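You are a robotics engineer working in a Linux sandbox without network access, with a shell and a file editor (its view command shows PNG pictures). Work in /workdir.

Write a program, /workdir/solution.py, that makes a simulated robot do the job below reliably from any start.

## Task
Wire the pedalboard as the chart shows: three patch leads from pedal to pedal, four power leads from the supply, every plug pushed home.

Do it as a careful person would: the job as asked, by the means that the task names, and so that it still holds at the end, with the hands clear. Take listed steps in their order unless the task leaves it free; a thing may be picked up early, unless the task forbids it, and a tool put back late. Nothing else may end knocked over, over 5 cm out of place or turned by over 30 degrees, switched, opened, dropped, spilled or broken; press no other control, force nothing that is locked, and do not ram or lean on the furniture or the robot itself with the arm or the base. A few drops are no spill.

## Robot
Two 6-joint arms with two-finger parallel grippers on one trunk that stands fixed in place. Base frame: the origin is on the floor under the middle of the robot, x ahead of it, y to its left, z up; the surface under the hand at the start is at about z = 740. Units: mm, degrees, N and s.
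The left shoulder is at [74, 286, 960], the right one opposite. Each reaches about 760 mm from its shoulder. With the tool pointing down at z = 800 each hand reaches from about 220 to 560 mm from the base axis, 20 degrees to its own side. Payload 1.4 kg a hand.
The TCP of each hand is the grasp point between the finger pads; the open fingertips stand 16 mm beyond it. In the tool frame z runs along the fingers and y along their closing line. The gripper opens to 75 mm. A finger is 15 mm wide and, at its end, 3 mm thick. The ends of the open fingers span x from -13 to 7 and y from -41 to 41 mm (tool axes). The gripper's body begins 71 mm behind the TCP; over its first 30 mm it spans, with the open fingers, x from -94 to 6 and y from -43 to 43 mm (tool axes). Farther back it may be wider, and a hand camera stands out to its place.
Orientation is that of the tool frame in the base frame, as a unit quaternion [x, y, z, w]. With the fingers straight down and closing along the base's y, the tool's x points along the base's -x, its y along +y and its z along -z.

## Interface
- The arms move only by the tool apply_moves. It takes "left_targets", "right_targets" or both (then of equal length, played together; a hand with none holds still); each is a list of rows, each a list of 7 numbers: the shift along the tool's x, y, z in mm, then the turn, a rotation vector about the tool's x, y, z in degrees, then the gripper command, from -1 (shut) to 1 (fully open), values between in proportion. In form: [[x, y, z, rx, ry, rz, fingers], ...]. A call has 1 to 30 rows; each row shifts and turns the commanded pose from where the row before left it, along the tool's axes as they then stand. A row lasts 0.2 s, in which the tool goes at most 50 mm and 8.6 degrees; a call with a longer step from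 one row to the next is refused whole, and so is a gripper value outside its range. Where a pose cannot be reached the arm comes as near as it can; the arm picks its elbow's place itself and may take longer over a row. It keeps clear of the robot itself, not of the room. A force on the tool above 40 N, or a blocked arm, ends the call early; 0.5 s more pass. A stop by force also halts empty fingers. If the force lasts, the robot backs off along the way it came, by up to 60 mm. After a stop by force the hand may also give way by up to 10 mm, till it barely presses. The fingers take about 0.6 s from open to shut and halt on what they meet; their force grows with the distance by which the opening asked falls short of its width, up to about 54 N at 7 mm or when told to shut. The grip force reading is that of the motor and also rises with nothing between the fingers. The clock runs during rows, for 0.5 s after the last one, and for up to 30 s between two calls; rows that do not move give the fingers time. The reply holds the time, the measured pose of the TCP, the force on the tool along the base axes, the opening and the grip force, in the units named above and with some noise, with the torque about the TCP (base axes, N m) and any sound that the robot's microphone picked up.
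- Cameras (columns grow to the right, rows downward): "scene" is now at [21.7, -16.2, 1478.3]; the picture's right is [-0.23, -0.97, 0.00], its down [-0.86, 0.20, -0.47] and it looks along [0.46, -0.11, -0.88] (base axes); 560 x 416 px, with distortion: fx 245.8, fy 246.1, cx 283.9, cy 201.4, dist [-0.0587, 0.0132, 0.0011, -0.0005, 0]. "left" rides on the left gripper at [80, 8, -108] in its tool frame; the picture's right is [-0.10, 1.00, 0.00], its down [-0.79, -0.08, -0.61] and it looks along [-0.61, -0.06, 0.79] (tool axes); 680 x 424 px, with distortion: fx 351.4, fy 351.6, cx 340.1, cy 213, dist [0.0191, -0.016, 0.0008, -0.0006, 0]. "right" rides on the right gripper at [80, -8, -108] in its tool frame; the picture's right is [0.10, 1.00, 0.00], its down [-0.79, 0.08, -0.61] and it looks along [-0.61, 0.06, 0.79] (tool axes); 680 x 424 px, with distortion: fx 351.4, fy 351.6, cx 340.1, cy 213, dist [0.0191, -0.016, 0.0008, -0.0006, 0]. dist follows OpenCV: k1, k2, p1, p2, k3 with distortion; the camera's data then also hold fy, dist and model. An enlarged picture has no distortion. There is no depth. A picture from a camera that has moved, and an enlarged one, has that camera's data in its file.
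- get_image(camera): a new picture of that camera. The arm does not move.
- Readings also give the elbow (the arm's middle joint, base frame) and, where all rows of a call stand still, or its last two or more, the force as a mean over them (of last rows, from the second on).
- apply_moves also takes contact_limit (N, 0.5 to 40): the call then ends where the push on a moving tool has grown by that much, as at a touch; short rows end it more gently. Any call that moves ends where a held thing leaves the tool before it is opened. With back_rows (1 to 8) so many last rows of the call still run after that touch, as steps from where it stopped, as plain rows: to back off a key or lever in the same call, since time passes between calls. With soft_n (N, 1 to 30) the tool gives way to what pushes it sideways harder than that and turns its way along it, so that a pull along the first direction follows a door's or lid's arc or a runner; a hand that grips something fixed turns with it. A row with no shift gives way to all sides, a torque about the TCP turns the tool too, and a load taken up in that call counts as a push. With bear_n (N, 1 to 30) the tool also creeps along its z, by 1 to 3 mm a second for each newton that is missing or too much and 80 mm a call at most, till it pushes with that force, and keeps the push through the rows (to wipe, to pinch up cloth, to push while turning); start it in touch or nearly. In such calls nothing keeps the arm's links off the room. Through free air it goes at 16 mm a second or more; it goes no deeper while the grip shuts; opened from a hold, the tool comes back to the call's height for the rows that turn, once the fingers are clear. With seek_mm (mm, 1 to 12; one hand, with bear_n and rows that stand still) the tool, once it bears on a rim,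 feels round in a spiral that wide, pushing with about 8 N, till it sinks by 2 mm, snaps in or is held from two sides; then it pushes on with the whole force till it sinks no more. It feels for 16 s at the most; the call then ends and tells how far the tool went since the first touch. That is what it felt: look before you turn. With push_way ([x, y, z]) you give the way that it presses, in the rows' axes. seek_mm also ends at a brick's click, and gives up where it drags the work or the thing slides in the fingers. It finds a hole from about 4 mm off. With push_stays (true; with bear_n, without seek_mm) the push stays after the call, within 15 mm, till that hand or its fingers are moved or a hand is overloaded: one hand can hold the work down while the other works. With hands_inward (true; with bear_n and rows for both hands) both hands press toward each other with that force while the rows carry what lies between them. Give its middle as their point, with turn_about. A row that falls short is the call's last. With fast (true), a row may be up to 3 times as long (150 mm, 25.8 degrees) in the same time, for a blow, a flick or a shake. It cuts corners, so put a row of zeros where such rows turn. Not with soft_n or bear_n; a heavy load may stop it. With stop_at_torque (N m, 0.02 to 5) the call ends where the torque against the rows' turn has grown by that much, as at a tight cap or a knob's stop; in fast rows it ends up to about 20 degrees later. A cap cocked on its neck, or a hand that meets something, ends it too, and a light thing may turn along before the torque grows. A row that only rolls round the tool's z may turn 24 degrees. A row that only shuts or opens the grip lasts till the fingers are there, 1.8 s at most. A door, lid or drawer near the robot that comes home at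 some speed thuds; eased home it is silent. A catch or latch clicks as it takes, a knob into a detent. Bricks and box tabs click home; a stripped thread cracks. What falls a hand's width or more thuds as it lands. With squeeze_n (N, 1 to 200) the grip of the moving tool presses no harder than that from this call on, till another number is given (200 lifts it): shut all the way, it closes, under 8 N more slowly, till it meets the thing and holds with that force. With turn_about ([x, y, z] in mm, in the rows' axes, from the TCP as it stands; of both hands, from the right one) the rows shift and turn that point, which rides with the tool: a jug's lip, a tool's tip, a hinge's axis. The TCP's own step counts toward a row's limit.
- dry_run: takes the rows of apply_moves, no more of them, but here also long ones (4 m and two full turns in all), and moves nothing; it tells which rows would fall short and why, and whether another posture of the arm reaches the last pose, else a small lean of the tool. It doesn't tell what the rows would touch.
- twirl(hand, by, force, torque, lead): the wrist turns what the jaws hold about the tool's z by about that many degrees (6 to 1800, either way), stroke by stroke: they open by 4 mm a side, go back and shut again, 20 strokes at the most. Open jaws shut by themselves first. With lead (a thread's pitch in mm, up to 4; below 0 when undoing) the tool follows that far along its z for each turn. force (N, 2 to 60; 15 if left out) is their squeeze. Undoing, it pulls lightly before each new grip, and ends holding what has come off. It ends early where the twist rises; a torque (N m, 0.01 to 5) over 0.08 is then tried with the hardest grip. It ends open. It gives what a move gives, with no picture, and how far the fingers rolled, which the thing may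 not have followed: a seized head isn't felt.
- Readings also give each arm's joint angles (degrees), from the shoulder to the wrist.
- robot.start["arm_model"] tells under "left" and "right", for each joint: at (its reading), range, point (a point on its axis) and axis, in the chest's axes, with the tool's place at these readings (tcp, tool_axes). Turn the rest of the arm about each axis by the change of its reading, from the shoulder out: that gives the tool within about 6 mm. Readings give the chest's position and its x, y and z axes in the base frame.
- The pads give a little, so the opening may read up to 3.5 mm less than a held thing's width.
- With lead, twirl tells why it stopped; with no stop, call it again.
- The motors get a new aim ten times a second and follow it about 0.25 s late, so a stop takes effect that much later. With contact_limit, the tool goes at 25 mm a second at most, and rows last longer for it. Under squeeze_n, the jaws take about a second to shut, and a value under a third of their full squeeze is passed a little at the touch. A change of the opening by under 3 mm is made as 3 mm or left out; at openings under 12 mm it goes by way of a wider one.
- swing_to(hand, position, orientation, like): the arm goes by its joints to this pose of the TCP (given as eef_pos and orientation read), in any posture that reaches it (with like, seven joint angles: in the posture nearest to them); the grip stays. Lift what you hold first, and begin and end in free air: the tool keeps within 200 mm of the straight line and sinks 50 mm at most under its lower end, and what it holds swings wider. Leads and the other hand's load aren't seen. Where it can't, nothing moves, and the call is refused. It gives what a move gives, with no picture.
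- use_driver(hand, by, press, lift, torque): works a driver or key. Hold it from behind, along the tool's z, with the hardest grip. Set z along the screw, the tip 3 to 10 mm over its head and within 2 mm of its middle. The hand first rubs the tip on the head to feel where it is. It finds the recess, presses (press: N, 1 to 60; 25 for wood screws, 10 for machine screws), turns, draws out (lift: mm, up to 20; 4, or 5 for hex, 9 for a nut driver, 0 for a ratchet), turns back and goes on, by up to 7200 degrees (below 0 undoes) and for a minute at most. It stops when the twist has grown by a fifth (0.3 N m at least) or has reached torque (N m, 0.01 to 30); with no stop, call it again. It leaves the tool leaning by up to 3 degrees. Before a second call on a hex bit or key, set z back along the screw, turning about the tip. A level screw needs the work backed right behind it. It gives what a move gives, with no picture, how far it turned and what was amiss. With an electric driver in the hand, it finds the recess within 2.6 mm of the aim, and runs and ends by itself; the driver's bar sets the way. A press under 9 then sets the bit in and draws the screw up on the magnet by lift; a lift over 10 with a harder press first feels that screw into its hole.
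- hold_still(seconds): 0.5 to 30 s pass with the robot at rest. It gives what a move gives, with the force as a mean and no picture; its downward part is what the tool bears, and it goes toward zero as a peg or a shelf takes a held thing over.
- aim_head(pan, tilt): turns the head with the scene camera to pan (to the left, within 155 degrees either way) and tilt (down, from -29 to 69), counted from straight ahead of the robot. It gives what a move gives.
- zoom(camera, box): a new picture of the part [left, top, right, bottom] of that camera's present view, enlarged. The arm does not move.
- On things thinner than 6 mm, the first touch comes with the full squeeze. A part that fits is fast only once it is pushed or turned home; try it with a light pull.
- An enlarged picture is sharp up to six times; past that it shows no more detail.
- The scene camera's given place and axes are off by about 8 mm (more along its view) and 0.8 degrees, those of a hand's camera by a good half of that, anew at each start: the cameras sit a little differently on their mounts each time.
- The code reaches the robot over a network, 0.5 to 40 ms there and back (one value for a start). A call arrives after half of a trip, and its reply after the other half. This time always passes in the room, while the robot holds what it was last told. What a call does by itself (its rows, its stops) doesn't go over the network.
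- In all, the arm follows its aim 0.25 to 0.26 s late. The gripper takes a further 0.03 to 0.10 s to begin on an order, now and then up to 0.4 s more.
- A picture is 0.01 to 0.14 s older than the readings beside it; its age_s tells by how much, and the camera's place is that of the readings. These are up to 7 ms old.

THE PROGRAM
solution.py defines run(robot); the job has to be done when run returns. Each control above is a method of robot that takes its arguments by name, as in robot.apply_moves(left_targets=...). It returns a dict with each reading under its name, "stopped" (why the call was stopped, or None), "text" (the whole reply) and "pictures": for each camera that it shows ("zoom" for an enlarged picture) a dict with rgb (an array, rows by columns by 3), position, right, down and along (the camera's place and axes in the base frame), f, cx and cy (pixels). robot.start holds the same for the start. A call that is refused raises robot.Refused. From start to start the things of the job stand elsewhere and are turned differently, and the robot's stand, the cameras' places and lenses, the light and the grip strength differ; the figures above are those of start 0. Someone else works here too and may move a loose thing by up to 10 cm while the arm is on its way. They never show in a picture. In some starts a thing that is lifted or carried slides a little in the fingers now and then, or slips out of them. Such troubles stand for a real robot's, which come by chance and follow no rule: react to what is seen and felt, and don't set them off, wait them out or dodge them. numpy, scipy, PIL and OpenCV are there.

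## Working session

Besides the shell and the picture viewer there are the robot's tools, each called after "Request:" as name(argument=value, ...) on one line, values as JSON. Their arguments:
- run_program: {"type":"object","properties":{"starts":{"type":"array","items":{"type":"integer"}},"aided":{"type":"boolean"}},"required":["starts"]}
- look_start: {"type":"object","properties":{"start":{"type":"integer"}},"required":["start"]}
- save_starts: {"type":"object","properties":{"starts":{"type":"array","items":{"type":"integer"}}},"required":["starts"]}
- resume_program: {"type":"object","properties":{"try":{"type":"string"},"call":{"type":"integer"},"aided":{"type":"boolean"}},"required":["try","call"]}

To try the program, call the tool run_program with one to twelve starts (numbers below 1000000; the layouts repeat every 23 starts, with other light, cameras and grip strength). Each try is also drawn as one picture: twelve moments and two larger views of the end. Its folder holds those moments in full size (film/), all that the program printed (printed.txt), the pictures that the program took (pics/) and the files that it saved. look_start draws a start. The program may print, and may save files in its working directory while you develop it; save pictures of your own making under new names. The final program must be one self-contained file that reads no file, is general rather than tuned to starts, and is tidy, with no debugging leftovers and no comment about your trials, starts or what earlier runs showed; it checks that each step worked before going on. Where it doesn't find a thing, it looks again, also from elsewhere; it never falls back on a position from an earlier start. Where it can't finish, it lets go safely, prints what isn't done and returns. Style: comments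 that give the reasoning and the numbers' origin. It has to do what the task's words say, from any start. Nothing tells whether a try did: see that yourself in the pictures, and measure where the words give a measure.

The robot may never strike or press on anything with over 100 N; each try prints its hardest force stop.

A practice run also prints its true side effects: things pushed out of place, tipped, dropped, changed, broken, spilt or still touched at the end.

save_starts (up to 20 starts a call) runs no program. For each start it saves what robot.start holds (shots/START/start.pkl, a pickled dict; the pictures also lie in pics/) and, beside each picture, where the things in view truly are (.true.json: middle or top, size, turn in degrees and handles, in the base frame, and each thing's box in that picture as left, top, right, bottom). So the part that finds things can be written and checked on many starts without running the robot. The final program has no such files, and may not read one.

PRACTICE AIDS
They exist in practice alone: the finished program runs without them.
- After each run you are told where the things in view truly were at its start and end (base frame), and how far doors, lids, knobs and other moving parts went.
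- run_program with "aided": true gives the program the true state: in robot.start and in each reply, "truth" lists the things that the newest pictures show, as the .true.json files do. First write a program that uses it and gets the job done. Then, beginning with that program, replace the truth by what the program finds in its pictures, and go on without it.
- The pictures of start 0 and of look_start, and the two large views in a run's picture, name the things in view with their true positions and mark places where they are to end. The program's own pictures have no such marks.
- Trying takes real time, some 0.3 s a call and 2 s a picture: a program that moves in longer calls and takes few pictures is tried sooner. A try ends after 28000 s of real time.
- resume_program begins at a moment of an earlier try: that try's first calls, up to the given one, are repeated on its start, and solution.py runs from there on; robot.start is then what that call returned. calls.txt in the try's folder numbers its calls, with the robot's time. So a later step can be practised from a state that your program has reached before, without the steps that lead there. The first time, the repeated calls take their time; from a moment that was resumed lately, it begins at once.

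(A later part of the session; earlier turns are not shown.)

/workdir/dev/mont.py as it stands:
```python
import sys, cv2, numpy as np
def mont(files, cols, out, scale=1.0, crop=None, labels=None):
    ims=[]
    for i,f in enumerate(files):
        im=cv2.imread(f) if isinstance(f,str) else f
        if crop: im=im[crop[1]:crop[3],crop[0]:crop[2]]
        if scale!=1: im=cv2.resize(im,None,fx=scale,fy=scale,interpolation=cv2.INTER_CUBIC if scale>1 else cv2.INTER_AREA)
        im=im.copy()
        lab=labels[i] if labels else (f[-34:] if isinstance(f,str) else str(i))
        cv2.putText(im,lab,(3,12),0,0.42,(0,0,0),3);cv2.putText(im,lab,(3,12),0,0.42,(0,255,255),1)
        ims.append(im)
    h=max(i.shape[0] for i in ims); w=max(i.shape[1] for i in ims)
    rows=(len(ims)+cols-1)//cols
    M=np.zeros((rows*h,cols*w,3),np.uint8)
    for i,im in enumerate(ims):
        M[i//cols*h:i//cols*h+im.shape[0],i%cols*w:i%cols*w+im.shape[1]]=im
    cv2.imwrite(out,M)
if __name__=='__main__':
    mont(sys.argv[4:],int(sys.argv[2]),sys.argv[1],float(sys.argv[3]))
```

```bash
cd /workdir/dev; sed -n 1,330p p4.py
```

```text
# ---------------------------------------------------------------------------------------------
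# Doing it.

HOME = 2.2      # a plug that is home measures as standing out by 0.5 mm, give or take 0.6

class Board:
    """The board's frame: where it stood in the base frame when first seen, and how it has slid since."""

    def __init__(self):
        self.origin, self.axes = np.zeros(3), np.eye(3)
        self.shift, self.turn = np.zeros(3), np.eye(3)

    def from_base(self, p, R):
        return ((p - self.origin) @ self.axes - self.shift) @ self.turn, self.turn.T @ self.axes.T @ R


class Hold(namedtuple('Hold', 'kind middle axes')):
    """A held plug, in the tool's frame."""

    def aligned(self):
        """The pin's tip in the tool's frame, and the tool's axes that point the pin into the board."""
        along = self.axes[:, 0]
        return self.middle + along * (self.kind.body / 2 + self.kind.pin), rotm(np.cross(posture(0.) @ along, EX)) @ posture(0.)


def body_corners(kind, middle, axes, spare):
    l, w = kind.body / 2 + spare, kind.width / 2 + spare / 2
    return middle + corners((-l, l), (-w, w), (-w, w)) @ axes.T


class Push:
    """A held plug at its socket's mouth, and the pushes that take it in. They are level, since a side
    force jams the pin. Each eases off again, for the robot takes a lasting one for a blocked arm."""
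    DOWN = np.array([-.2, 0, -1])       # the way the other hand presses: down, and a little against the push

    def __init__(self, arm, hold, mouth):
        self.arm, self.kind, self.mouth = arm, hold.kind, mouth
        self.tip, self.R = hold.aligned()
        self.lag, self.snaps, self.bracing = arm.aim - arm.q, arm.snaps, None

    def depth(self):
        p, R = self.arm.pose(pushing=True)
        return (p + R @ self.tip - self.mouth)[0]

    def snapped(self):
        return self.arm.snaps > self.snaps

    def press(self, ahead, *forces):
        """Aims so far ahead of where the pin is, and with these forces in turn. Gives the way made.
        A firm push wiggles the plug by 2 degrees and 2.5 N, which saves a third of the force."""
        arm, before, aims, others = self.arm, self.depth(), [], None
        target = self.mouth + (before + ahead) * EX
        q = arm.solve(target - self.R @ self.tip, self.R, arm.q)[0]
        for i, force in enumerate(forces):
            y, z, _ = towards(90. * i) * (force == max(forces) >= 9)
            R = rotm([0, 2 * z * RAD, 2 * y * RAD]) @ self.R
            wiggle = arm.solve(target - R @ self.tip, R, q)[0] - q
            wiggle /= max(np.abs(wiggle).max() / 6, 1)        # a nearly straight elbow would swing far
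            aims.append(q + self.lag + wiggle + arm.give(q, self.mouth, [force, 2.5 * y, 2.5 * z]))
        if self.bracing:
            q, give = self.bracing        # past 20 degrees of give the robot would take the joint for blocked
            others = [q + give * np.clip(force - 2, 0, 20 / np.abs(give).max()) for force in forces]
        try:
            arm.send(aims, others)
        except Miss:      # the robot has stopped the push, which leaves the plug where it is
            pass
        p, Q = arm.pose(pushing=True)  #DBG
        dbg.log('    F', max(forces), p + Q @ self.tip - self.mouth, rotv(Q @ self.R.T) / RAD, *([arm.other.pose(True)[0] - arm.other.model(self.bracing[0])[0]] if self.bracing else []))  #DBG
        return self.depth() - before

    def enter(self):
        """Light pushes; whether the pin has found the hole. A patch plug slides in by 11 mm freely. A
        power plug stalls at 3.5 mm, which is within the error of its measured place, but then gives
        way by some 1.5 mm under 7.5 N, as it does not on the rim."""
        for _ in range(5):
            if self.press(5, 1.5, 1.5) < 2.5:
                break
        gain = self.press(5, 4.5, 4.5) + self.press(5, 7.5, 7.5, 7.5, 3)
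        return self.snapped() or (self.depth() > 8 if self.kind is PATCH else self.depth() + 2 * gain > 3.5) or self.holds()

    def holds(self):
        """A pull of about 2 N; whether the pin stays in. If not, it ends clear of the mouth."""
        before = self.depth()
        self.press(-14, 0, 0, 0)
        return self.depth() > before - 5

    def brace(self):
        """Sets the other hand's fingertips on the supply's bare top, as near this socket as leaves both
        hands room. Of the poses that it can reach it takes the one in which its wrist gives least."""
        helper, y = self.arm.other, self.mouth[1]
        point = np.array([45, np.clip(y + 190 * helper.side, -48, 48), TOP])
        inward, tilt, lean = corners(np.arange(0, 51, 10), np.arange(5, 56, 10), np.arange(0, 41, 10)).T
        R = posture(-helper.side * inward, tilt, -helper.side * lean)
        p = point - R @ [5, 0, 16]
        over = p + [0, 30 * helper.side, 50]
        q, margin = helper.solve(p, R)
        margin = np.minimum(margin, helper.solve(over, R, q)[1])
        hand = p[:, None] + hand_outline(0) @ back(R)
        apart = np.where(hand[..., 2] > 55, helper.side * (hand[..., 1] - y), NEVER).min(1)     # the pushing hand takes 43
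        give = helper.give(q, point, self.DOWN)
        cost = (np.abs(give).max(1) + lean / 40 + 2 * ramp(q[:, 2], 45, 15) + ramp(margin, 15, 3) + ramp(apart, 80, 58)
                + NEVER * ((margin < 3) | (apart < 58) | hits_board(p + 5 * EZ, R, 0, ())))
        i = cost.argmin()
        dbg.log('  brace', point[1], inward[i], tilt[i], lean[i], 'give', np.abs(give[i]).max(), 'apart', apart[i], 'q', q[i], cost[i])  #DBG
        if cost[i] < NEVER:
            helper.width = 0
            helper.go((over[i], R[i]), (p[i] + 8 * EZ, R[i]), swing=True)
            self.bracing = q[i], give[i]

    def drive(self, most):
        """Harder and harder, up to this force, until the plug snaps home; whether it has.

        Left to itself the board slides from 19 N on in its middle and from 13 N at its ends, where
        it turns about the far end; the plugs take 12 to 25 N. So the other hand holds the board
        down. It can't if this arm has reached across to its side."""
        y = self.mouth[1]
        if not self.snapped() and self.arm.side * y > 0:
            self.brace()
        if not self.bracing:
            most = np.interp(abs(y), (0, 140, 280), (15.5, 12, 9))
        force = min(10.5, most)
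        for _ in range(12):
            # If the plug seems to be past home, the board or the fingers have slid; a new grip does better.
            if self.snapped() or self.depth() > self.kind.pin + (5 if force < 21 else 0) or force > most:
                break
            if self.press(5, force - 4, *[force] * 8, .6 * force, 3) < 2.5 and not self.snapped():
                force += np.clip(most - force, .1, 2.5)
        if self.snapped():        # that is some 2 mm short of home
            force = min(force, 18)
            self.press(3, force - 4, *[force] * 5, .6 * force, 3)
        self.press(0, 1.5, 0, 0)
        dbg.log('  pushed', y, self.snapped(), force, self.depth())  #DBG
        return self.snapped()


class Job:
    def __init__(self, robot):
        self.robot, self.board = robot, Board()
        self.arms = left, right = [Arm(robot, self.board, name) for name in ('left', 'right')]
        left.other, right.other = right, left
        self.seated = {}      # socket: how far its plug still stands out; 0 is home
        self.snapped = set()  # the sockets in which a plug was heard to snap
        self.misses = []      # (arm, place) of the plugs with which a step failed
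        self.shifted = []     # the colours of the leads that were only laid anew since the last plug went in
        self.leads = []       # the leads with a loose end, as last seen
        self.head = None      # the scene camera's whole view, in the board's frame

    # Getting to know the board and the arms.

    def park(self, arm):
        """Beside the shoulder, out of the scene camera's view of the table."""
        arm.go(self.board.from_base(np.array([170., 480 * arm.side, 1000]), posture(30. * arm.side)), swing=True)

    def scene(self, X):
        return View(self.robot.zoom(camera='scene', box=self.head.box(X))).at(self.head.p, self.head.R)

    def locate_board(self):
        for pan, tilt in ((0, 62), (0, 55), (15, 60), (-15, 60)):
            self.robot.aim_head(pan=pan, tilt=tilt)
            given = View(self.robot.get_image(camera='scene'))
            origin, axes, share = find_board(given)
            self.head = given.at((given.p - origin) @ axes, axes.T @ given.R)
            seen, marks, _ = resect(self.scene(corners((-10, 130), (-300, 300), (TABLE, 30))), 8, 1, (32, 10, 3))
            dbg.log('board', share, marks)  #DBG
            if marks >= 12:
                self.head = given.at(seen.p, seen.R)
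                axes = given.R @ seen.R.T
                self.board.origin = np.r_[(given.p - axes @ seen.p)[:2], SOCKET_HEIGHT]
                self.board.axes = about(EZ, bearing(axes[:, 0]))
                return
        raise Miss('the pedalboard was not found')

    def calibrate(self, arm):
        """Looks at the board with the wrist turned different ways, which tells the errors apart."""
        pictures, good = [], 0
        for x, y, z, heading, tilt in ((-40, 140, 150, 0, 10), (-120, 200, 70, -55, 25), (-50, 120, 50, 0, 25),
                                       (-170, 120, 30, 0, 3), (-130, 60, 70, 55, 25), (-150, 140, 60, 0, 35), (-90, 220, 110, -25, 20),
                                       (-90, 40, 110, 25, 20), (-100, 140, 80, 0, 30)):
            pose = np.array([x, y * arm.side, z], float), posture(heading * arm.side, tilt)
            if arm.solve(*pose)[1] < 8:
                continue
            arm.go(pose, swing=True)
            good += arm.look()[1] is not None
            pictures.append(arm.wide)
            if good >= 4 and len(pictures) >= 5 and arm.learn_fingertips(pictures):
                break
        self.park(arm)
        if good < 2:
            raise Miss(f'the {arm.name} hand camera did not see the board')

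    def follow_board(self, shift, turn):
        turn = about(EZ, turn)
        self.board.shift, self.board.turn = self.board.shift + self.board.turn @ shift, self.board.turn @ turn
        self.head = self.head.at((self.head.p - shift) @ turn, turn.T @ self.head.R)

    def watch(self, xs=(-310, 16)):
        """Two enlarged halves of the table from the head. If the board has moved, its frame follows."""
        for attempt in range(4):
            views = [self.scene(corners(xs, ys, (TABLE, TOP))) for ys in ((-420, 12), (-12, 420))]
            slid = board_shift(views, 8)
            dbg.log('slid', slid)  #DBG
            if slid:
                if norm(slid[0]) + 4 * abs(slid[1]) > 1:       # 1 degree is 4 mm at the outer sockets
                    self.follow_board(*slid)
                return [view.at(self.head.p, self.head.R) for view in views]
            if attempt:       # it has been moved far: back to the paint
                given = View(self.robot.get_image(camera='scene'))
                origin, axes, _ = find_board(given)
                origin, axes = (origin - given.p) @ given.R @ self.head.R.T + self.head.p, self.head.R @ given.R.T @ axes
                self.follow_board(origin * [1, 1, 0], bearing(axes[:, 0]))
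            slid = board_shift([self.scene(corners((-40, 160), (-330, 330), (TABLE, 30)))], 28)
            if slid:
                self.follow_board(*slid)
        raise Miss('the pedalboard is out of sight')

    def outlooks(self):
        """Views of the table: from the head; from there with the ground beside the board; from each hand."""
        yield self.watch()
        yield self.watch((-340, 90))
        x, z, tilt = corners((-200, -160, -120, -80), (120, 80), (0, 15)).T
        for y, heading in ((170, 0), (40, 30), (260, -30)):
            for arm in self.arms:
                p, R = np.c_[x, 0 * x + y * arm.side, z], posture(heading * arm.side, tilt)
                for i in np.flatnonzero(arm.solve(p, R)[1] > 5)[:1]:
                    arm.width = 75
                    arm.go((p[i], R[i]), swing=True)
                    view = arm.look()[0]
                    self.park(arm)
                    yield [view]

    def survey(self, views):
        """The table as these views show it: its plan, and the leads that still have a loose end."""
        plan = Plan(views, np.array([-330, -430]), np.array([90, 430]))
        leads = [lead for colour in KIND for lead in self.find_leads(plan, views[0], colour)]
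        dbg.survey(self, plan, leads, views)  #DBG
        return plan, leads

    def find_leads(self, plan, eye, colour):
        kind, found, leads, taken = KIND[colour], [], [], []
        lines = [line[1:] for line in CHART if line.colour == colour and not set(line[1:]) <= set(self.seated)]
        loose, whole = sum(not set(line) & set(self.seated) for line in lines), int(CABLE[colour] / 3)
        in_sockets = [eye.drop(np.array([-kind.body / 2, SOCKETS[socket], 0]), plan.HEIGHT) for socket in self.seated]
        plugs = [plug for plug in (plan.plugs(colour) if lines else ()) if all(norm(plug.middle - place) > 12 for place in in_sockets)]
        # A plug that an arch has come to cross is still where it was while half of it shows there.
        plugs += [old._replace(score=.9) for lead in self.leads if lines and lead.colour == colour for old in lead.plugs
                  if plan.filled(colour, old) > .5 and all(norm(old.middle - plug.middle) > kind.body / 2 for plug in plugs)]
        # A lead with an end hidden is still a lead, but only for want of a whole one.
        for socket in (socket for line in lines for socket in line if socket in self.seated):
            steps = plan.follow(colour, eye.drop(outlet(socket) + 2 * EX, plan.HEIGHT), 180., CABLE[colour] + 45)
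            found += [(*plan.join(steps, colour, plug), socket, [plug]) for plug in plugs] + [(49.9, plan.course(steps[:whole]), socket, [])]
        for i, plug in enumerate(plugs):
            steps = plan.follow(colour, root(kind, plug), plug.heading + 180, CABLE[colour] + 45)
            found += [(*plan.join(steps, colour, other), None, [plug, other]) for other in plugs[i + 1:]]
            found.append((40 + 30 * (1.2 - plug.score), plan.course(steps[:whole]), None, [plug]))
        for cost, course, socket, ends in sorted(found, key=lambda lead: lead[0]):
            if cost < 50 and (socket or loose) and not any(end is other for end in [*ends, socket] if end for other in taken):
                leads.append(Lead(colour, ends, socket, course))
                dbg.log(' lead', colour, socket, round(cost), [(p.middle[:2].round(), round(p.heading), round(p.score, 2)) for p in ends])  #DBG
                taken += [*ends, socket]
                loose -= socket is None
        return leads

    # Taking a plug and laying it down.

    def measure(self, arm, kind, middle, axes, spread, turn):
        """The edge fit of a plug that lies or sits near this pose; also the camera's view."""
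        p, R = arm.pose()
        view = arm.in_room(arm.zoom((body_corners(kind, middle, axes, 7) - p) @ R))
        return *fit_plug(view, kind, middle, axes, spread, turn), view

    def take(self, colour, plug, grasp):
        arm, kind = grasp.arm, grasp.kind
        lying = TABLE + kind.width / 2
        guess, axes = np.r_[plug.middle[:2], lying], about(EZ, plug.heading)
        p, R = grip_pose(kind, guess, plug.heading, *grasp.style)
        arm.width = opening_for(kind, grasp.style.skew)
        arm.go((np.r_[p[:2], 70], R), (p + (HOVER + 14 * grasp.aside.any()) * EZ, R), swing=True)
        view, pads = arm.look()[0], pads_on(kind, plug.middle, plug.heading)
        plan = Plan([view], pads - 60, pads + 60)
        if kind.grip > kind.body:     # the cable; the camera looks along it, so its height doesn't matter
            sides = np.outer(np.arange(-12., 13), towards(plug.heading + 90))
            shown = plan.read(plan.ridges[colour], pads + sides[:, None] + np.outer((-6, 0, 6), towards(plug.heading))).mean(1)
            dbg.log('  cable', shown.argmax() - 12, shown.max())  #DBG
            if shown.max() < .3:
                raise Miss('its cable no longer lies where it was seen')
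            return self.close_on(grasp, guess + sides[shown.argmax()], axes)
        near = [other for other in plan.plugs(colour, plug.heading + np.arange(-20., 21, 10)) if norm(other.middle - plug.middle) < 25]
        dbg.hover(plan, plug, near)  #DBG
        if near:      # in this slanting view a plug's outline seems 4 mm farther off than its body is
            seen = view.drop(min((other.middle - 4 * towards(heading_of(R)) for other in near), key=lambda at: norm(at - plug.middle)), lying)
            guesses = [seen] if norm(seen - guess) < 4 else [guess, seen]
        elif plan.read(cv2.blur(plan.masks[colour], (11, 11)), plug.middle) > .3:      # it is there, but partly hidden
            guesses = [guess]
        else:
            raise Miss('it no longer lies where it was seen')
        middle, turned, strength, view = max((self.measure(arm, kind, guess, axes, (3, 1.5, 5), (12, 5, 5)) for guess in guesses),
                                             key=lambda fit: fit[2])
        dbg.log('  hover', (middle - plug.middle) @ axes, *[(middle - guess) @ axes for guess in guesses], 'z', middle[2] - lying, rotv(axes.T @ turned) / RAD, strength)  #DBG
        if strength < 1.3 or norm(view.drop(middle, lying) - guesses).min() > 7:      # weak edges, or those of something else
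            middle, turned = guesses[0], axes
        elif middle[2] - lying < 2.5:       # it lies on the table, and the fit is least sure of its distance
            middle = view.drop(middle, np.clip(middle[2], lying - .7, lying))
        return self.close_on(grasp, middle, turned)

    def close_on(self, grasp, middle, axes):
        arm, kind, heading = grasp.arm, grasp.kind, bearing(axes[:, 0])
        p, R = grip_pose(kind, middle, heading, *grasp.style)
        q, margin = arm.solve(p, R, arm.q)
        if margin < 1:        # the last joint is at its limit: stay a little more askew
            R = about(EZ, -arm.side * np.sign(q[5]) * (1 - max(margin, -8))) @ R
        detour = [(p + grasp.aside + height * EZ, R) for height in (HOVER + 14, 19) if grasp.aside.any()]
        arm.send(arm.route(*detour, (p + 19 * EZ, R)))
        arm.settle(p + 14 * EZ, R, 2, 3)
        left = arm.settle(p, R, 1.5, 2)
        dbg.log('  down', left @ about(EZ, heading), arm.reply[arm.name + '_force'])  #DBG
        if left[2] < -4.5:
            raise Miss('a finger came down on something')
        arm.grip(0)
        dbg.log('  grip', arm.opening, (arm.pose()[0] - p) @ about(EZ, heading))  #DBG
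        # The pads give about 1 mm. A cable is too thin to tell; the next look shows if it has come along.
        if kind.grip < kind.body and not kind.width - 2.5 < arm.opening < kind.width + 1:
            raise Miss(f'the fingers closed at {arm.opening:.1f} mm, not on the plug alone')
        p, R = arm.pose()
        along = axes[:, 0] @ R * [1, 0, 1]
        along /= norm(along)
        across = EY * -np.sign(along[0])
        return Hold(kind, (middle - p) @ R * [1, 0, 1], np.array([along, across, np.cross(along, across)]).T)

    def check_hold(self, arm, hold):
```

```bash
cd /workdir/dev; sed -n 330,580p p4.py; cat dbg.py; cat build.sh; cat off.py; cat sum.sh
```

```text
    def check_hold(self, arm, hold):
        """Measures the plug between the fingers; their flat pads leave it free only in their plane."""
        kind = hold.kind
        if arm.opening < kind.width - 2.5:
            raise Miss('the plug has slipped out')
        view = arm.in_tool(arm.zoom(body_corners(*hold, 7)))
        middle, axes, strength = fit_plug(view, kind._replace(width=kind.held), *hold[1:], (2, .7, 2), (1.5, 4, .7))
        dbg.log('  hold', (middle - hold.middle) @ hold.axes, rotv(hold.axes.T @ axes) / RAD, strength, 'at', middle @ posture(0.).T, arm.opening)  #DBG
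        # Its distance, told by its size alone, is no surer than what was known before.
        return Hold(kind, view.p + (middle - view.p) * (1 + norm(hold.middle - view.p) / norm(middle - view.p)) / 2, axes)

    def let_go(self, arm, kind):
        arm.grip(kind.width + 9)
        p, R = arm.pose()
        arm.go((p + 20 * EZ, R), (np.r_[p[:2], CARRY + 10], R))

    def lay(self, arm, kind, p, R):
        """Sets the held plug down with the tool in this pose."""
        arm.carry((np.r_[p[:2], CARRY], R), (p + 10 * EZ, R))
        arm.settle(p + EZ, R, 2, 1)
        self.let_go(arm, kind)

    # Putting a plug in.

    def sight(self, arm, socket):
        """Where the arm has to reckon this socket's mouth, by what its own camera shows."""
        mouth = SOCKETS[socket] * EY
        for again in (False, True):
            view, seen = arm.look()
            if seen:
                target = view.p + view.R @ seen.R.T @ (mouth - seen.p)
                dbg.log('  target', target - mouth)  #DBG
                if again or norm(target - mouth) < 3:
                    return target
            if not again:
                self.watch()
        raise Miss(f'the hand camera does not see {socket}')

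    def insert(self, arm, hold, socket):
        """From above the socket, with a plug in the hand, until it is in."""
        # The mouth guides a pin from 2 mm off. The height is the least sure, so after a miss that
        # is varied first.
        for i, (dy, dz) in enumerate(((0, 0), (0, 0), (0, -1.6), (0, 1.6), (1.6, 0), (-1.6, 0), (0, -3.2), (0, 3.2))):
            if i in (0, 1, 4):
                mouth = self.sight(arm, socket)
            hold = self.check_hold(arm, hold)
            tip, R = hold.aligned()
            target = mouth + (0, dy, dz)
            if i == 0:
                arm.go((target + (-16, 0, 18) - R @ tip, R), (target - 9 * EX - R @ tip, R))
            arm.settle(target - 5.5 * EX - R @ tip, R, 1.5, 3)
            for depth in (-4, -2.5, -1):      # small steps, in which no joint has to turn back
                arm.nudge(target + depth * EX - R @ tip, R)
                dbg.log('     step', depth, arm.pose()[0] + arm.pose()[1] @ tip - target)  #DBG
            dbg.mark(self, arm, hold, target, socket)  #DBG
            push = Push(arm, hold, target)
            if push.enter() and self.seat(push, socket):
                return
            arm.go((target - 8 * EX - R @ tip, R))
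        raise Miss(f'the pin did not find {socket}')

    def seat(self, push, socket):
        """Drives the plug in as far as it goes, and notes how far that is. False if it isn't in at all."""
        self.seated[socket] = 3
        if push.drive(18 if socket in self.snapped else 28):      # a plug snaps only once
            self.seated[socket] = 0
            self.snapped.add(socket)
        elif (depth := push.depth()) > 6 or push.holds():
            self.seated[socket] = np.clip(push.kind.pin - depth, 3, push.kind.pin - 3)
            push.press(0, 0, 0)
        else:
            del self.seated[socket]
        if push.bracing:
            self.withdraw(push.arm.other)
        return socket in self.seated

    def gap(self, arm, socket):
        """How far the plug in this socket stands out. Its body sinks 1 mm into the socket's rim."""
        kind, expected = TAKES[socket], self.seated[socket]
        home = np.array([1 - kind.body / 2, SOCKETS[socket], 0])
        middle, axes, strength, view = self.measure(arm, kind, home - expected * EX, np.eye(3), (2.5, .7, 2.5), (10, 2, 1.5))
        dbg.log('  seat', socket, middle - home, view.drop(middle, 0) - home, rotv(axes) / RAD, strength)  #DBG
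        return (home - view.drop(middle, 0))[0]

    def push_home(self, arm, socket):
        """Takes hold of a plug that stands out of its socket, and pushes it home."""
        kind = TAKES[socket]
        grasp = Grasp(arm, kind, Style(0., 0., STYLES[socket_costs(arm, socket).argmin(), 2], 0.), np.zeros(3))
        p, R = grip_pose(kind, np.array([-kind.body / 2 - self.seated[socket], SOCKETS[socket], 0]), 0., *grasp.style)
        arm.width = opening_for(kind, 0)
        arm.go((np.r_[p[:2], 70], R), (p + HOVER * EZ, R), swing=True)
        mouth = self.sight(arm, socket)
        gap = np.clip(self.gap(arm, socket), 0, kind.pin)
        if socket in self.snapped and gap < HOME:
            self.seated[socket] = 0
            return
        if gap > 5:
            self.snapped.discard(socket)
        try:
            hold = self.close_on(grasp, mouth - (kind.body / 2 + gap) * EX, np.eye(3))
        except Miss:
            if arm.opening < 3:       # the plug has fallen out
                del self.seated[socket]
            raise
        p, R = arm.pose()
        if not self.seat(Push(arm, hold, (p + R @ hold.aligned()[0]) * [0, 1, 1] + mouth * EX), socket):
            self.insert(arm, hold, socket)
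        self.let_go(arm, kind)
        if self.seated[socket] and gap < 1:       # it looks home and goes no farther
            self.seated[socket] = 0

    def inspect(self):
        """Looks at all plugs from close by, and notes those that no longer are home."""
        for arm in self.arms:
            arm.width = 75
            for y in (208 * arm.side, 76 * arm.side):
                arm.go((np.array([-45, y, 65]), posture(0.)), swing=True)
                bare = find_marks(arm.look()[0], 3)[0]
                for socket in [socket for socket in self.seated if abs(SOCKETS[socket] - y) < 62]:
                    if (norm(bare - SOCKETS[socket] * EY) < 1).any():       # the socket's ring shows
                        self.seated[socket] = 3
                    elif (gap := self.gap(arm, socket)) > HOME:
                        self.seated[socket] = gap
            self.park(arm)

    # The whole job.

    def perform(self, step):
        arm = step.grasp.arm
        hold = self.take(step.lead.colour, step.plug, step.grasp)
        p, R = arm.pose()
        if step.grasp.aside.any():
            arm.carry((p + 7 * EZ, R), (p + step.grasp.aside + 7 * EZ, R))
        p = p + step.grasp.aside
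        if step.socket is None:
            arm.carry((np.r_[p[:2], CARRY], R))
            self.lay(arm, hold.kind, *step.way[0])
            return
        arm.carry((p + 25 * EZ, R))
        hold = self.check_hold(arm, hold)
        arm.carry((np.r_[p[:2], CARRY], R), *step.way)
        self.insert(arm, hold, step.socket)
        self.let_go(arm, hold.kind)

    def withdraw(self, arm):
        p, R = arm.pose()
        arm.send(arm.arc(arm.aim, arm.solve(np.r_[p[:2], max(p[2] + 10, 80)], R, arm.q)[0]))
        self.park(arm)

    def put_down(self, arm, planner, step):
        """Lays a held plug down. One whose lead is half in goes back to where it lay. Any other stays
        close by, for its stiff cable would push other leads off the table if it were drawn back."""
        kind, (p, R) = step.grasp.kind, arm.pose()
        if p[0] > STAGE and p[2] < CARRY - 10:
            arm.go((p - 8 * EX, R), (np.r_[STAGE, p[1], CARRY], R))
            p, R = arm.pose()
        if step.lead.socket:
            lying = np.r_[step.plug.middle[:2], TABLE + kind.width / 2] + step.grasp.aside
            return self.lay(arm, kind, *grip_pose(kind, lying, step.plug.heading, *step.grasp.style))
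        dx, dy, turn = corners(np.arange(0, -121, -20), np.arange(-60, 61, 30), (0, -30, 30, -60, 60)).T
        places, Q = np.c_[min(p[0], STAGE) + dx, p[1] + dy, 0 * dx + TABLE + 18], about(EZ, turn) @ R
        blocked = (arm.solve(places, Q, arm.q)[1] < 1) | hits_board(places, Q, 22, self.seated)
        i = np.argmin(np.hypot(dx, dy) / 40 + np.abs(turn) / 30 + 6 * planner.under_arch(places, heading_of(Q)) + NEVER * blocked)
        self.lay(arm, kind, places[i], Q[i])

    def clear(self):
        """Opens the fingers, and takes both arms off the table."""
        for arm in self.arms:
            for _ in range(3):
                try:
                    if arm.pose()[0][2] < 150 or arm.width == 0:
                        arm.grip(max(arm.width, 22))
                        self.withdraw(arm)
                    break
                except Miss as why:
                    print(f'{arm.name} arm: {why}')

    def next_plug(self):
        """Looks the table over, and takes the best step that it finds."""
        for views in self.outlooks():
            planner = Planner(self, views[0], *self.survey(views))
            if steps := planner.steps():
                break
        else:
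            return False
        step, arm = steps[0], steps[0].grasp.arm
        dbg.step(self, steps)  #DBG
        self.leads = [lead for lead in planner.leads if lead is not step.lead]
        self.shifted = [] if step.socket else self.shifted + [step.lead.colour]
        try:
            self.perform(step)
            self.park(arm)
        except Miss:
            self.misses.append((arm, step.plug.middle))
            if arm.width == 0 and arm.opening > 3 and arm.pose()[0][2] > TABLE + 28 and step.socket not in self.seated:
                self.put_down(arm, planner, step)
            raise
        return True

    def wire(self):
        for arm in self.arms:
            self.park(arm)
        self.locate_board()
        for arm in self.arms:
            self.calibrate(arm)
        self.work()

    def work(self):
        pushes, inspected = [], False
        for _ in range(60):
            dbg.checkpoint(self)  #DBG
            socket = next((socket for socket, gap in self.seated.items() if gap and pushes.count(socket) < 3), None)
            try:
                if socket:
                    pushes.append(socket)
                    arm = min(self.arms, key=lambda arm: socket_costs(arm, socket).min() - np.sign(arm.side * SOCKETS[socket]) * 5)
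                    self.watch()
                    self.push_home(arm, socket)
                    self.park(arm)
                elif len(self.seated) < len(TAKES):
                    inspected = False
                    if not self.next_plug():
                        print('No loose plug can be taken.')
                        return
                elif not inspected:
                    self.inspect()
                    inspected = True
                else:
                    return
            except (Miss, self.robot.Refused) as why:
                print(f'Once more, for {why}')
                dbg.log('MISS', why)  #DBG
                self.clear()


def run(robot):
    job = Job(robot)
    job = dbg.begin(job)  #DBG
    try:
        job.wire()
    except (Miss, robot.Refused) as why:
        print(f'Stopped: {why}')
        job.clear()
    open_sockets = [socket for line in CHART for socket in line[1:] if job.seated.get(socket) != 0]
    print('Not done: ' + ', '.join(open_sockets) if open_sockets else 'All seven leads are in.')
    dbg.end(job)  #DBG
"""Recording for development only."""
import pickle, time, copy, os, sys, numpy as np, cv2
np.set_printoptions(precision=1,suppress=True,linewidth=220,legacy='1.25')
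lags=[]; ON=False; forecast={}; N=[0]; T0=time.time(); F=None; CALLS=[0]; NOW=[0]; RESUME=None; STOP=99; ROUND=[0]
def fmt(a):
    if isinstance(a,(float,np.floating)): return '%.2f'%a
    if isinstance(a,(list,tuple)): return '('+' '.join(map(fmt,a))+')'
    if isinstance(a,np.ndarray): return '['+' '.join('%.1f'%x for x in a.ravel())+']'
    return str(a)
def log(*a):
    s=' '.join(map(fmt,a))
    if F: F.write(s+'\n'); F.flush()
    elif not ON: print(s)
def pack(v):
    v=copy.copy(v); v.rgb=cv2.imencode('.png',v.rgb)[1]; return v
def unpack(v):
    v=copy.copy(v); v.rgb=cv2.imdecode(v.rgb,1); return v
def save(tag,x):
    if not ON: return
    N[0]+=1; pickle.dump(x,open('d%03d_%s.pkl'%(N[0],tag),'wb')); log('   <d%03d>'%N[0])
class Rec:
    def __init__(s,r): s.r=r; s.start=r.start; s.Refused=r.Refused
    def __getattr__(s,n):
        def f(**k):
            CALLS[0]+=1; r=getattr(s.r,n)(**k); NOW[0]=r.get('t',NOW[0]); return r
        return f
def attach(job,robot):
    job.robot=robot
    for a in job.arms: a.robot=robot
def begin(job):
    global ON,F
    ON=True; F=open('log.txt','w'); robot=Rec(job.robot)
    if RESUME:
        fresh=job; job,CALLS[0]=pickle.load(open(RESUME,'rb')); job.wire=job.work
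        for k,v in fresh.__dict__.items(): job.__dict__.setdefault(k,v)
    attach(job,robot); return job
def end(job): log('END calls',CALLS[0],'t',NOW[0],'real',time.time()-T0,'cpu',time.process_time()); print('calls',CALLS[0],'real',round(time.time()-T0))
def checkpoint(job):
    if not ON: return
    ROUND[0]+=1
    r=job.robot; attach(job,None); w=job.__dict__.pop('wire',None)
    for a in job.arms: a.reply={k:v for k,v in a.reply.items() if k!='pictures'}
    pickle.dump((job,CALLS[0]),open('ck%03d.pkl'%CALLS[0],'wb')); attach(job,r)
    log('== round',ROUND[0],'call',CALLS[0],'t',NOW[0],'real',time.time()-T0)
    if ROUND[0]>STOP: raise sys.modules[type(job).__module__].Miss('debug stop')
def mark(job,*a):
    if not ON: return
    r=job.robot; attach(job,None); w=job.__dict__.pop('wire',None)
    for x in job.arms: x.reply={k:v for k,v in x.reply.items() if k!='pictures'}
    pickle.dump((job,CALLS[0],a),open('mk%03d.pkl'%CALLS[0],'wb')); attach(job,r); log('  mark',CALLS[0])
def load(robot,f):
    global ON,F
    ON=True; F=open('log.txt','w'); job,CALLS[0],a=pickle.load(open(f,'rb')); attach(job,Rec(robot)); return (job,*a)
def reply(r):
    x=[l for l in r['text'].split('\n') if l and not l.startswith(('left','right','t:','chest','head')) and (r['stopped'] or not l.startswith('(stops so') or 'heard' in l)]
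    x=[l for l in x if r['stopped'] or not l.startswith('stops so')]+[l for l in r['text'].split('\n') if 'reach' in l]
    if x: log('  !',x)
def fit(view,*a): save('fit',(pack(view),*a)) if ON else None
def hover(plan,plug,near):
    log('  near',[((p.middle-plug.middle)[:2],p.heading-plug.heading,p.score) for p in near]); save('hover',(plan.rgb,plan.low,plug,near))
def push(force,tip,rot,arm): log('    F',force,tip,rot,np.array(arm.reply[arm.name+'_force']))
def survey(job,plan,leads,views):
    if not ON: return
    save('survey',([pack(v) for v in views],dict(job.seated),leads))
    im=plan.rgb[...,::-1].copy()
    for l in leads:
        for p in l.course[::2]:
            i,j=np.round(p[:2]-plan.low).astype(int)
            if 0<=i<im.shape[0] and 0<=j<im.shape[1]: im[i,j]=(0,255,0)
        for p in l.plugs:
            a=(p.middle[:2]-plan.low)[::-1]; d=np.array([np.sin(np.radians(p.heading)),np.cos(np.radians(p.heading))])
            cv2.line(im,tuple(map(int,a)),tuple(map(int,a+d*22)),(255,0,255),1)
    cv2.imwrite('plan%02d.png'%ROUND[0],im[::-1,::-1])
def step(job,steps):
    for s in steps[:3]:
        log(' step' if s is steps[0] else '    or',s.cost,s.lead.colour,s.plug.middle[:2],s.plug.heading,s.grasp.arm.name,*(["TUG",s.grasp.kind.grip] if s.grasp.kind.grip>20 else []),s.grasp.style,s.grasp.aside[:2],s.socket,(s.way[-1][0],np.degrees(np.arctan2(-s.way[-1][1][0,1],s.way[-1][1][1,1]))) if s.socket is None else forecast.get(id(s.way),''))
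    forecast.clear()
#!/bin/bash
# build.sh [python lines for the dev wrapper]  |  build.sh final
cd /workdir; cat dev/p1.py dev/p2.py dev/p3.py dev/p4.py > dev/main.py
if [ "$1" = final ]; then grep -v '#DBG$' dev/main.py > solution.py
else printf "import sys; sys.path.insert(0,'/workdir/dev')\nimport dbg\n$1\nfrom main import run\n" > solution.py; fi
import sys,os; os.environ['OMP_NUM_THREADS']=os.environ['OPENBLAS_NUM_THREADS']='1'
sys.path.insert(0,'/workdir/dev')
import pickle,glob,time,numpy as np,cv2,dbg,main
from main import *
from mont import mont
class Fake:
    Refused=Exception
    def __init__(s,n): s.start=pickle.load(open(f'/workdir/shots/{n}/start.pkl','rb'))
def oldview(v):
    w=View.__new__(View); w.rgb,w.size,w.f,w.centre,w.dist,w.p,w.R=v.rgb,v.size,v.f,v.c,v.dist,v.p,v.R; return w
def oldjob(n):
    b,wide,vs,_=pickle.load(open(glob.glob(f'/workdir/runs/02[01]_start{n}/scene.pkl')[0],'rb'))
    job=Job(Fake(n)); job.board.origin,job.board.axes=b; job.head=oldview(wide); it=iter([oldview(v) for v in vs]*3)
    job.scene=lambda X:next(it)
    return job
def draw(view,kind,p,R,im=None,col=(0,255,0)):
    ends,faces=body_edges(kind); im=view.rgb[...,::-1].copy() if im is None else im
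    seen=(np.einsum('ei,efi->ef',(view.p-p)@R-ends[:,0],faces)>0).any(-1)
    for a,b in view.project(p+ends@R.T)[seen]:
        for t in np.linspace(0,1,max(2,int(np.linalg.norm(a-b)/7))):
            x,y=np.round(a+t*(b-a)).astype(int)
            if 0<=x<im.shape[1] and 0<=y<im.shape[0]: im[y:y+2,x:x+2]=col
    return im
def fits(d,nums=None,out='/workdir/dev/m1.png',cols=5,h=380):
    ims=[];labs=[]
    for f in sorted(glob.glob(f'/workdir/runs/{d}*/d*_fit.pkl')):
        n=int(os.path.basename(f)[1:4])
        if nums and n not in nums: continue
        v,kind,m,A,sp,tu,p,R,s=pickle.load(open(f,'rb'))[:9]; v=dbg.unpack(v)
        im=v.rgb[...,::-1].copy()
        if kind.width<11: im=np.uint8(255*(im/255.)**.7)
        im=draw(v,kind,p,R,im); k=h/max(im.shape[:2]); ims.append(cv2.resize(im,None,fx=k,fy=k,interpolation=cv2.INTER_AREA)); labs.append('%d %.2f'%(n,s))
    mont(ims,cols,out,labels=labs)
def state(run,rnd):
    """job, views of the survey of this round"""
    d=f'/workdir/runs/{run}/'; L=open(d+'log.txt').read().split('== round ')
    blk=[b for b in L if b.startswith(f'{rnd} ')][0]; call=int(blk.split()[2])
    import re
    n=[int(x) for x in re.findall(r'<d(\d+)>',blk) if os.path.exists(d+'d%s_survey.pkl'%x)][0]
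    job,_=pickle.load(open(d+'ck%03d.pkl'%call,'rb')); vs,seated,leads=pickle.load(open(d+'d%03d_survey.pkl'%n,'rb'))[:3]
    fresh=Job(Fake(int(run.split('start')[1])%23))
    for k,v in fresh.__dict__.items(): job.__dict__.setdefault(k,v)
    return job,[dbg.unpack(v) for v in vs]
def plan_at(run,rnd):
    job,vs=state(run,rnd); t=time.time(); plan,leads=job.survey(vs); t1=time.time()
    P=Planner(job,vs[0],plan,leads); st=P.steps(); print('##',run,rnd,round(t1-t,1),round(time.time()-t1,1))
    if st: dbg.step(job,st)
    return job,P,st
#!/bin/bash
# one line per round
for d in "$@"; do echo "## $d"; awk '
/^== round/ {if(l)print l; l=sprintf("r%s c%s",$3,$5); n=0}
/^ step/ {s=$0; sub(/^ step /,"",s); gsub(/\.[0-9]+/,"",s); sub(/ \([0-9]+ \[.*/,"",s); sub(/ \[0 0\]/,"",s); sub(/ \(0 0 30 0\)/,"",s); sub(/None.*/,"LAY",s); l=l" "s}
/  mark/ {n++}
/pushed/ {l=l sprintf(" | %s%s %sN d%.0f",(n>1? n"x ":""),($3=="True"?"ok":"NO"),int($4),$5)}
/stops so far/ {l=l (/40 N \(the/?" F!":" b")}
/out of reach,/ {l=l" R!"}
/caught/ {l=l" CAUGHT"}
/^  seat/ {g=$0; sub(/^[^]]*\] \[/,"",g); split(g,a," "); l=l" g"a[1]}
/^MISS/ {l=l" "substr($0,1,70)}
/^END/ {print l; print $0}' /workdir/runs/$d/log.txt; done
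```

```bash
cd /workdir/dev; ./sum.sh 047_start25 047_start35 047_start42 047_start34 | cut -c1-170; cat pl.py
```

```text
## 047_start25
r1 c27 10 orange [-137 96] -72 left (0 0 30 2) DRIVE OUT | ok 10N d32
r2 c72 9 orange [-191 236] 170 left (180 0 -20 0) LAY
r3 c93 1 orange [-131 97] -114 left (0 0 30 2) PHASE IN  | ok 15N d33
r4 c133 12 orange [-142 -83] 77 right (0 0 20 0) DELAY OUT | ok 13N d33
r5 c174 14 orange [-195 -173] 180 right TUG 51 (180 0 -20 0) LAY
r6 c196 0 orange [-115 -291] -103 right (0 0 20 0) REVERB IN  | ok 10N d36
r7 c237 14 blue [-181 57] 96 right (0 -15 20 2) PHASE OUT | 2x ok 12N d32
r8 c287 5 blue [-176 -137] -95 left (0 -15 30 0) DELAY IN  | ok 12N d35
r9 c329 2 white [-71 -15] 90 right [10 0] DELAY 9V | ok 18N d10
r10 c376 0 white [-71 -11] 65 right [10 0] supply 3  MISS it no longer lies where it was seen
r11 c386 4 white [-71 -11] 65 right [10 0] supply 3  MISS it no longer lies where it was seen
r12 c393 8 white [-71 -11] 65 right [10 0] supply 3  MISS it no longer lies where it was seen
r13 c400 12 white [-71 -11] 65 right [10 0] supply 3  | NO 20N d14
r14 c440 g-3.5 MISS the fingers closed at 0.0 mm, not on the plug alone
r15 c456 13 white [-27 -5] 11 right supply 3  | NO 28N d7
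r16 c499 g-3.5 MISS the fingers closed at 0.0 mm, not on the plug alone
r17 c514 9 white [-26 -5] 2 right supply 3  | NO 23N d10
r18 c555 g-3.2 MISS the fingers closed at 0.0 mm, not on the plug alone
r19 c572 10 white [-24 -4] 3 right supply 3  b b | 4x NO 28N d-3 b b | 5x NO 28N d-6 b F! | 6x NO 28N d6 | 7x NO 23N d9
r20 c729 9 black [-32 -304] -88 right (0 15 30 0) supply 4 | ok 10N d12
r21 c778 5 black [-136 -216] -61 right (-8 0 30 0) [17 10] REVERB 9V  | ok 10N d12
r22 c815 10 white [-30 305] 89 left (-16 0 30 0) PHASE 9V | ok 10N d8
r23 c861 3 white [-157 12] -109 left [-0 -30] supply 2  | 4x ok 10N d9
r24 c933 19 black [-69 168] 99 right (0 15 30 0) [-43 -25] supply 1 | NO 14N d13
r25 c984 g-2.6 | ok 10N d11
r26 c1004 10 black [-143 138] 47 left (180 0 30 0) [30 0] LAY
r27 c1026 0 black [-101 287] 75 left DRIVE 9V  | ok 10N d11
r28 c1062 g0.2 g0.4 g0.3 g-0.8 g-1.1 g-1.1 g-0.7 g-0.3 g-0.3 g-0.2 g-1.2 g-0.5 g-0.7
r29 c1085
END calls 1085 t 1578.80 real 3270.87 cpu 88.54
## 047_start35
r1 c27 9 orange [-140 -109] 82 right (0 0 30 2) DELAY OUT | ok 10N d32
r2 c69 4 orange [-179 -225] -148 left (0 0 30 2) REVERB IN  | NO 10N d23
r3 c108 g-11.6 | ok 13N d29
r4 c128 9 orange [-150 58] -81 left PHASE IN | ok 10N d31
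r5 c168 3 orange [-180 229] 151 left (-16 0 20 0) DRIVE OUT  | ok 10N d34
r6 c212 12 blue [-199 -108] -86 left (0 -15 30 0) DELAY IN | ok 10N d31
r7 c250 2 blue [-213 140] 108 left (0 -15 30 0) PHASE OUT  | ok 13N d34
r8 c293 5 black [-51 0] 90 right REVERB 9V | ok 10N d11
r9 c341 9 black [-88 -48] 68 right [26 15] supply 4  | 3x NO 28N d9
r10 c410 g8.4 MISS the fingers closed at 0.0 mm, not on the plug alone
r11 c428 1 black [-99 -4] 100 right [10 0] supply 4  F! | ok 18N d13
r12 c472 7 white [-78 291] 88 left supply 2 | ok 10N d8
r13 c517 1 white [-147 119] 87 left [10 0] PHASE 9V  | ok 10N d10
r14 c552 7 black [-92 187] 114 left [-50 0] supply 1 | ok 10N d12
r15 c600 6 black [-123 167] 38 left [10 -17] DRIVE 9V  | NO 18N d15
r16 c640 g-2.8 MISS the fingers closed at 0.0 mm, not on the plug alone
r17 c655 17 black [45 274] 22 left TUG 90 (0 25 30 0) LAY MISS its cable no longer lies where it was seen
r18 c662 23 black [45 275] 23 left TUG 90 (0 25 30 0) LAY MISS its cable no longer lies where it was seen
r19 c669 29 black [45 274] 22 left TUG 90 (0 25 30 0) LAY MISS its cable no longer lies where it was seen
r20 c676 34 white [-82 -318] -85 right (16 0 30 0) DELAY 9V | ok 10N d9
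r21 c723 1 white [-176 -109] 96 right supply 3  | ok 18N d12
r22 c767 29 black [45 274] 22 left TUG 90 (0 25 30 0) LAY MISS its cable no longer lies where it was seen
r23 c774 36 black [46 272] 20 left TUG 90 (0 25 30 0) LAY MISS its cable no longer lies where it was seen
r24 c781 42 black [46 272] 20 left TUG 90 (0 25 30 0) LAY MISS its cable no longer lies where it was seen
r25 c788 47 black [45 275] 22 left TUG 90 (0 25 30 0) LAY MISS its cable no longer lies where it was seen
r26 c795 54 black [45 275] 23 left TUG 90 (0 25 30 0) LAY MISS its cable no longer lies where it was seen
r27 c802 60 black [46 272] 20 left TUG 90 (0 25 30 0) LAY MISS its cable no longer lies where it was seen
r28 c809 66 black [45 275] 23 left TUG 90 (0 25 30 0) LAY MISS its cable no longer lies where it was seen
r29 c816 72 black [47 271] 20 left TUG 90 (0 25 30 0) LAY MISS its cable no longer lies where it was seen
r30 c823 78 black [45 275] 23 left TUG 90 (0 25 30 0) LAY MISS its cable no longer lies where it was seen
r31 c830 84 black [46 274] 22 left TUG 90 (0 25 30 0) LAY MISS its cable no longer lies where it was seen
r32 c837 90 black [47 271] 20 left TUG 90 (0 25 30 0) LAY MISS its cable no longer lies where it was seen
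r33 c844 96 black [45 275] 23 left TUG 90 (0 25 30 0) LAY MISS its cable no longer lies where it was seen
r34 c851 102 black [45 275] 23 left TUG 90 (0 25 30 0) LAY MISS its cable no longer lies where it was seen
r35 c858
END calls 858 t 1271.30 real 2263.11 cpu 96.10
## 047_start42
r1 c27 9 orange [-168 214] 93 right (0 15 30 0) REVERB IN | ok 10N d31
r2 c74 9 orange [-193 -197] 172 left (180 0 0 0) LAY
r3 c96 10 orange [-177 -147] 143 right (0 0 30 2) DELAY OUT  | ok 10N d33
r4 c137 15 orange [-167 -315] -96 left LAY MISS out of the left arm's reach
r5 c154 19 orange [-166 -315] -96 right (180 0 30 0) LAY
r6 c174 11 orange [-199 -299] -98 left DRIVE OUT | ok 15N d32
r7 c227 7 orange [-126 281] 82 left (180 0 20 0) LAY
r8 c249 8 orange [-169 153] -145 right (180 0 30 0) LAY
r9 c270 0 orange [-144 117] -123 left (0 0 20 0) PHASE IN  | ok 13N d31
r10 c314
END calls 336 t 553.30 real 1301.43 cpu 45.52
## 047_start34
r1 c27 6 orange [-188 -101] -93 left DRIVE OUT | ok 10N d32
r2 c73 6 orange [-175 278] 144 left (180 0 30 0) LAY
r3 c95 0 orange [-177 151] -145 left PHASE IN  | ok 13N d34
r4 c141 9 blue [-260 -88] -98 right (8 0 20 0) DELAY IN | ok 13N d32
r5 c186 2 blue [-213 137] 108 right PHASE OUT  | NO 12N d25
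r6 c225 g-9.9 | ok 15N d31
r7 c247 17 orange [-142 367] 95 right (0 15 30 2) DELAY OUT | ok 10N d34
r8 c297 6 orange [-194 -160] 171 right (180 0 30 0) LAY
r9 c318 5 orange [-164 -251] -137 right (8 0 20 2) REVERB IN  | ok 10N d34
r10 c362 4 black [-133 -216] -101 right supply 4 | ok 10N d11
r11 c408 0 black [-199 -197] -84 right REVERB 9V  | ok 10N d12
r12 c449 7 white [-185 -242] -104 right DELAY 9V | ok 10N d9
r13 c496 0 white [-164 -39] 102 right supply 3  | ok 10N d10
r14 c539 7 black [-80 345] 76 left DRIVE 9V | ok 13N d10
r15 c590 0 black [-206 111] -87 left supply 1  | ok 10N d11
r16 c629 14 white [47 361] 61 left (-8 0 30 0) PHASE 9V | ok 10N d9
r17 c676 21 white [-183 160] 113 right (180 0 20 0) LAY
r18 c700 46 white [-137 -7] -122 left [-15 -26] LAY
r19 c721 35 white [-114 -24] -116 left [-34 -20] LAY
r20 c740 49 white [-139 -16] -128 left [-20 0] LAY
r21 c760 37 white [-114 -26] -115 left [-40 0] LAY
r22 c780 54 white [-139 -15] -123 left [-20 0] LAY
r23 c800 15 white [-86 -16] -91 right (8 0 30 0) [0 30] supply 2  CAUGHT CAUGHT CAUGHT MISS its cable has caught on something
r24 c823 13 white [-86 -27] -84 right [-34 -20] supply 2  | ok 13N d9
r25 c860 g0.2 g0.4 g-0.1 g-0.3 g-0.5 g-0.6 g-0.5 g-0.1 g0.1 g-0.4 g-0.0 g-0.7 g-0.2 g-0.3
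r26 c884
END calls 884 t 1317.00 real 2405.35 cpu 89.78
import sys,cv2; from mont import mont
ims=[];labs=[]
for a in sys.argv[1:]:
    run,rs=a.split(':')
    for r in rs.split(','):
        im=cv2.imread('/workdir/runs/%s/plan%02d.png'%(run.replace('s','_start') if 'start' not in run else run,int(r)))
        if im is not None: ims.append(im[40:390,50:790]); labs.append(run+' r'+r)
mont(ims,3 if len(ims)>6 else 2,'m1.png',0.88 if len(ims)>6 else 1.2,labels=labs)
```

```bash
cd /workdir/dev; python pl.py 047s25:9,10,15,17,22,23,24,26,27; cp m1.png m2.png; python pl.py 047s35:8,9,11,14,15,17 047s34:16,17,18
```

```text
(no output)
```

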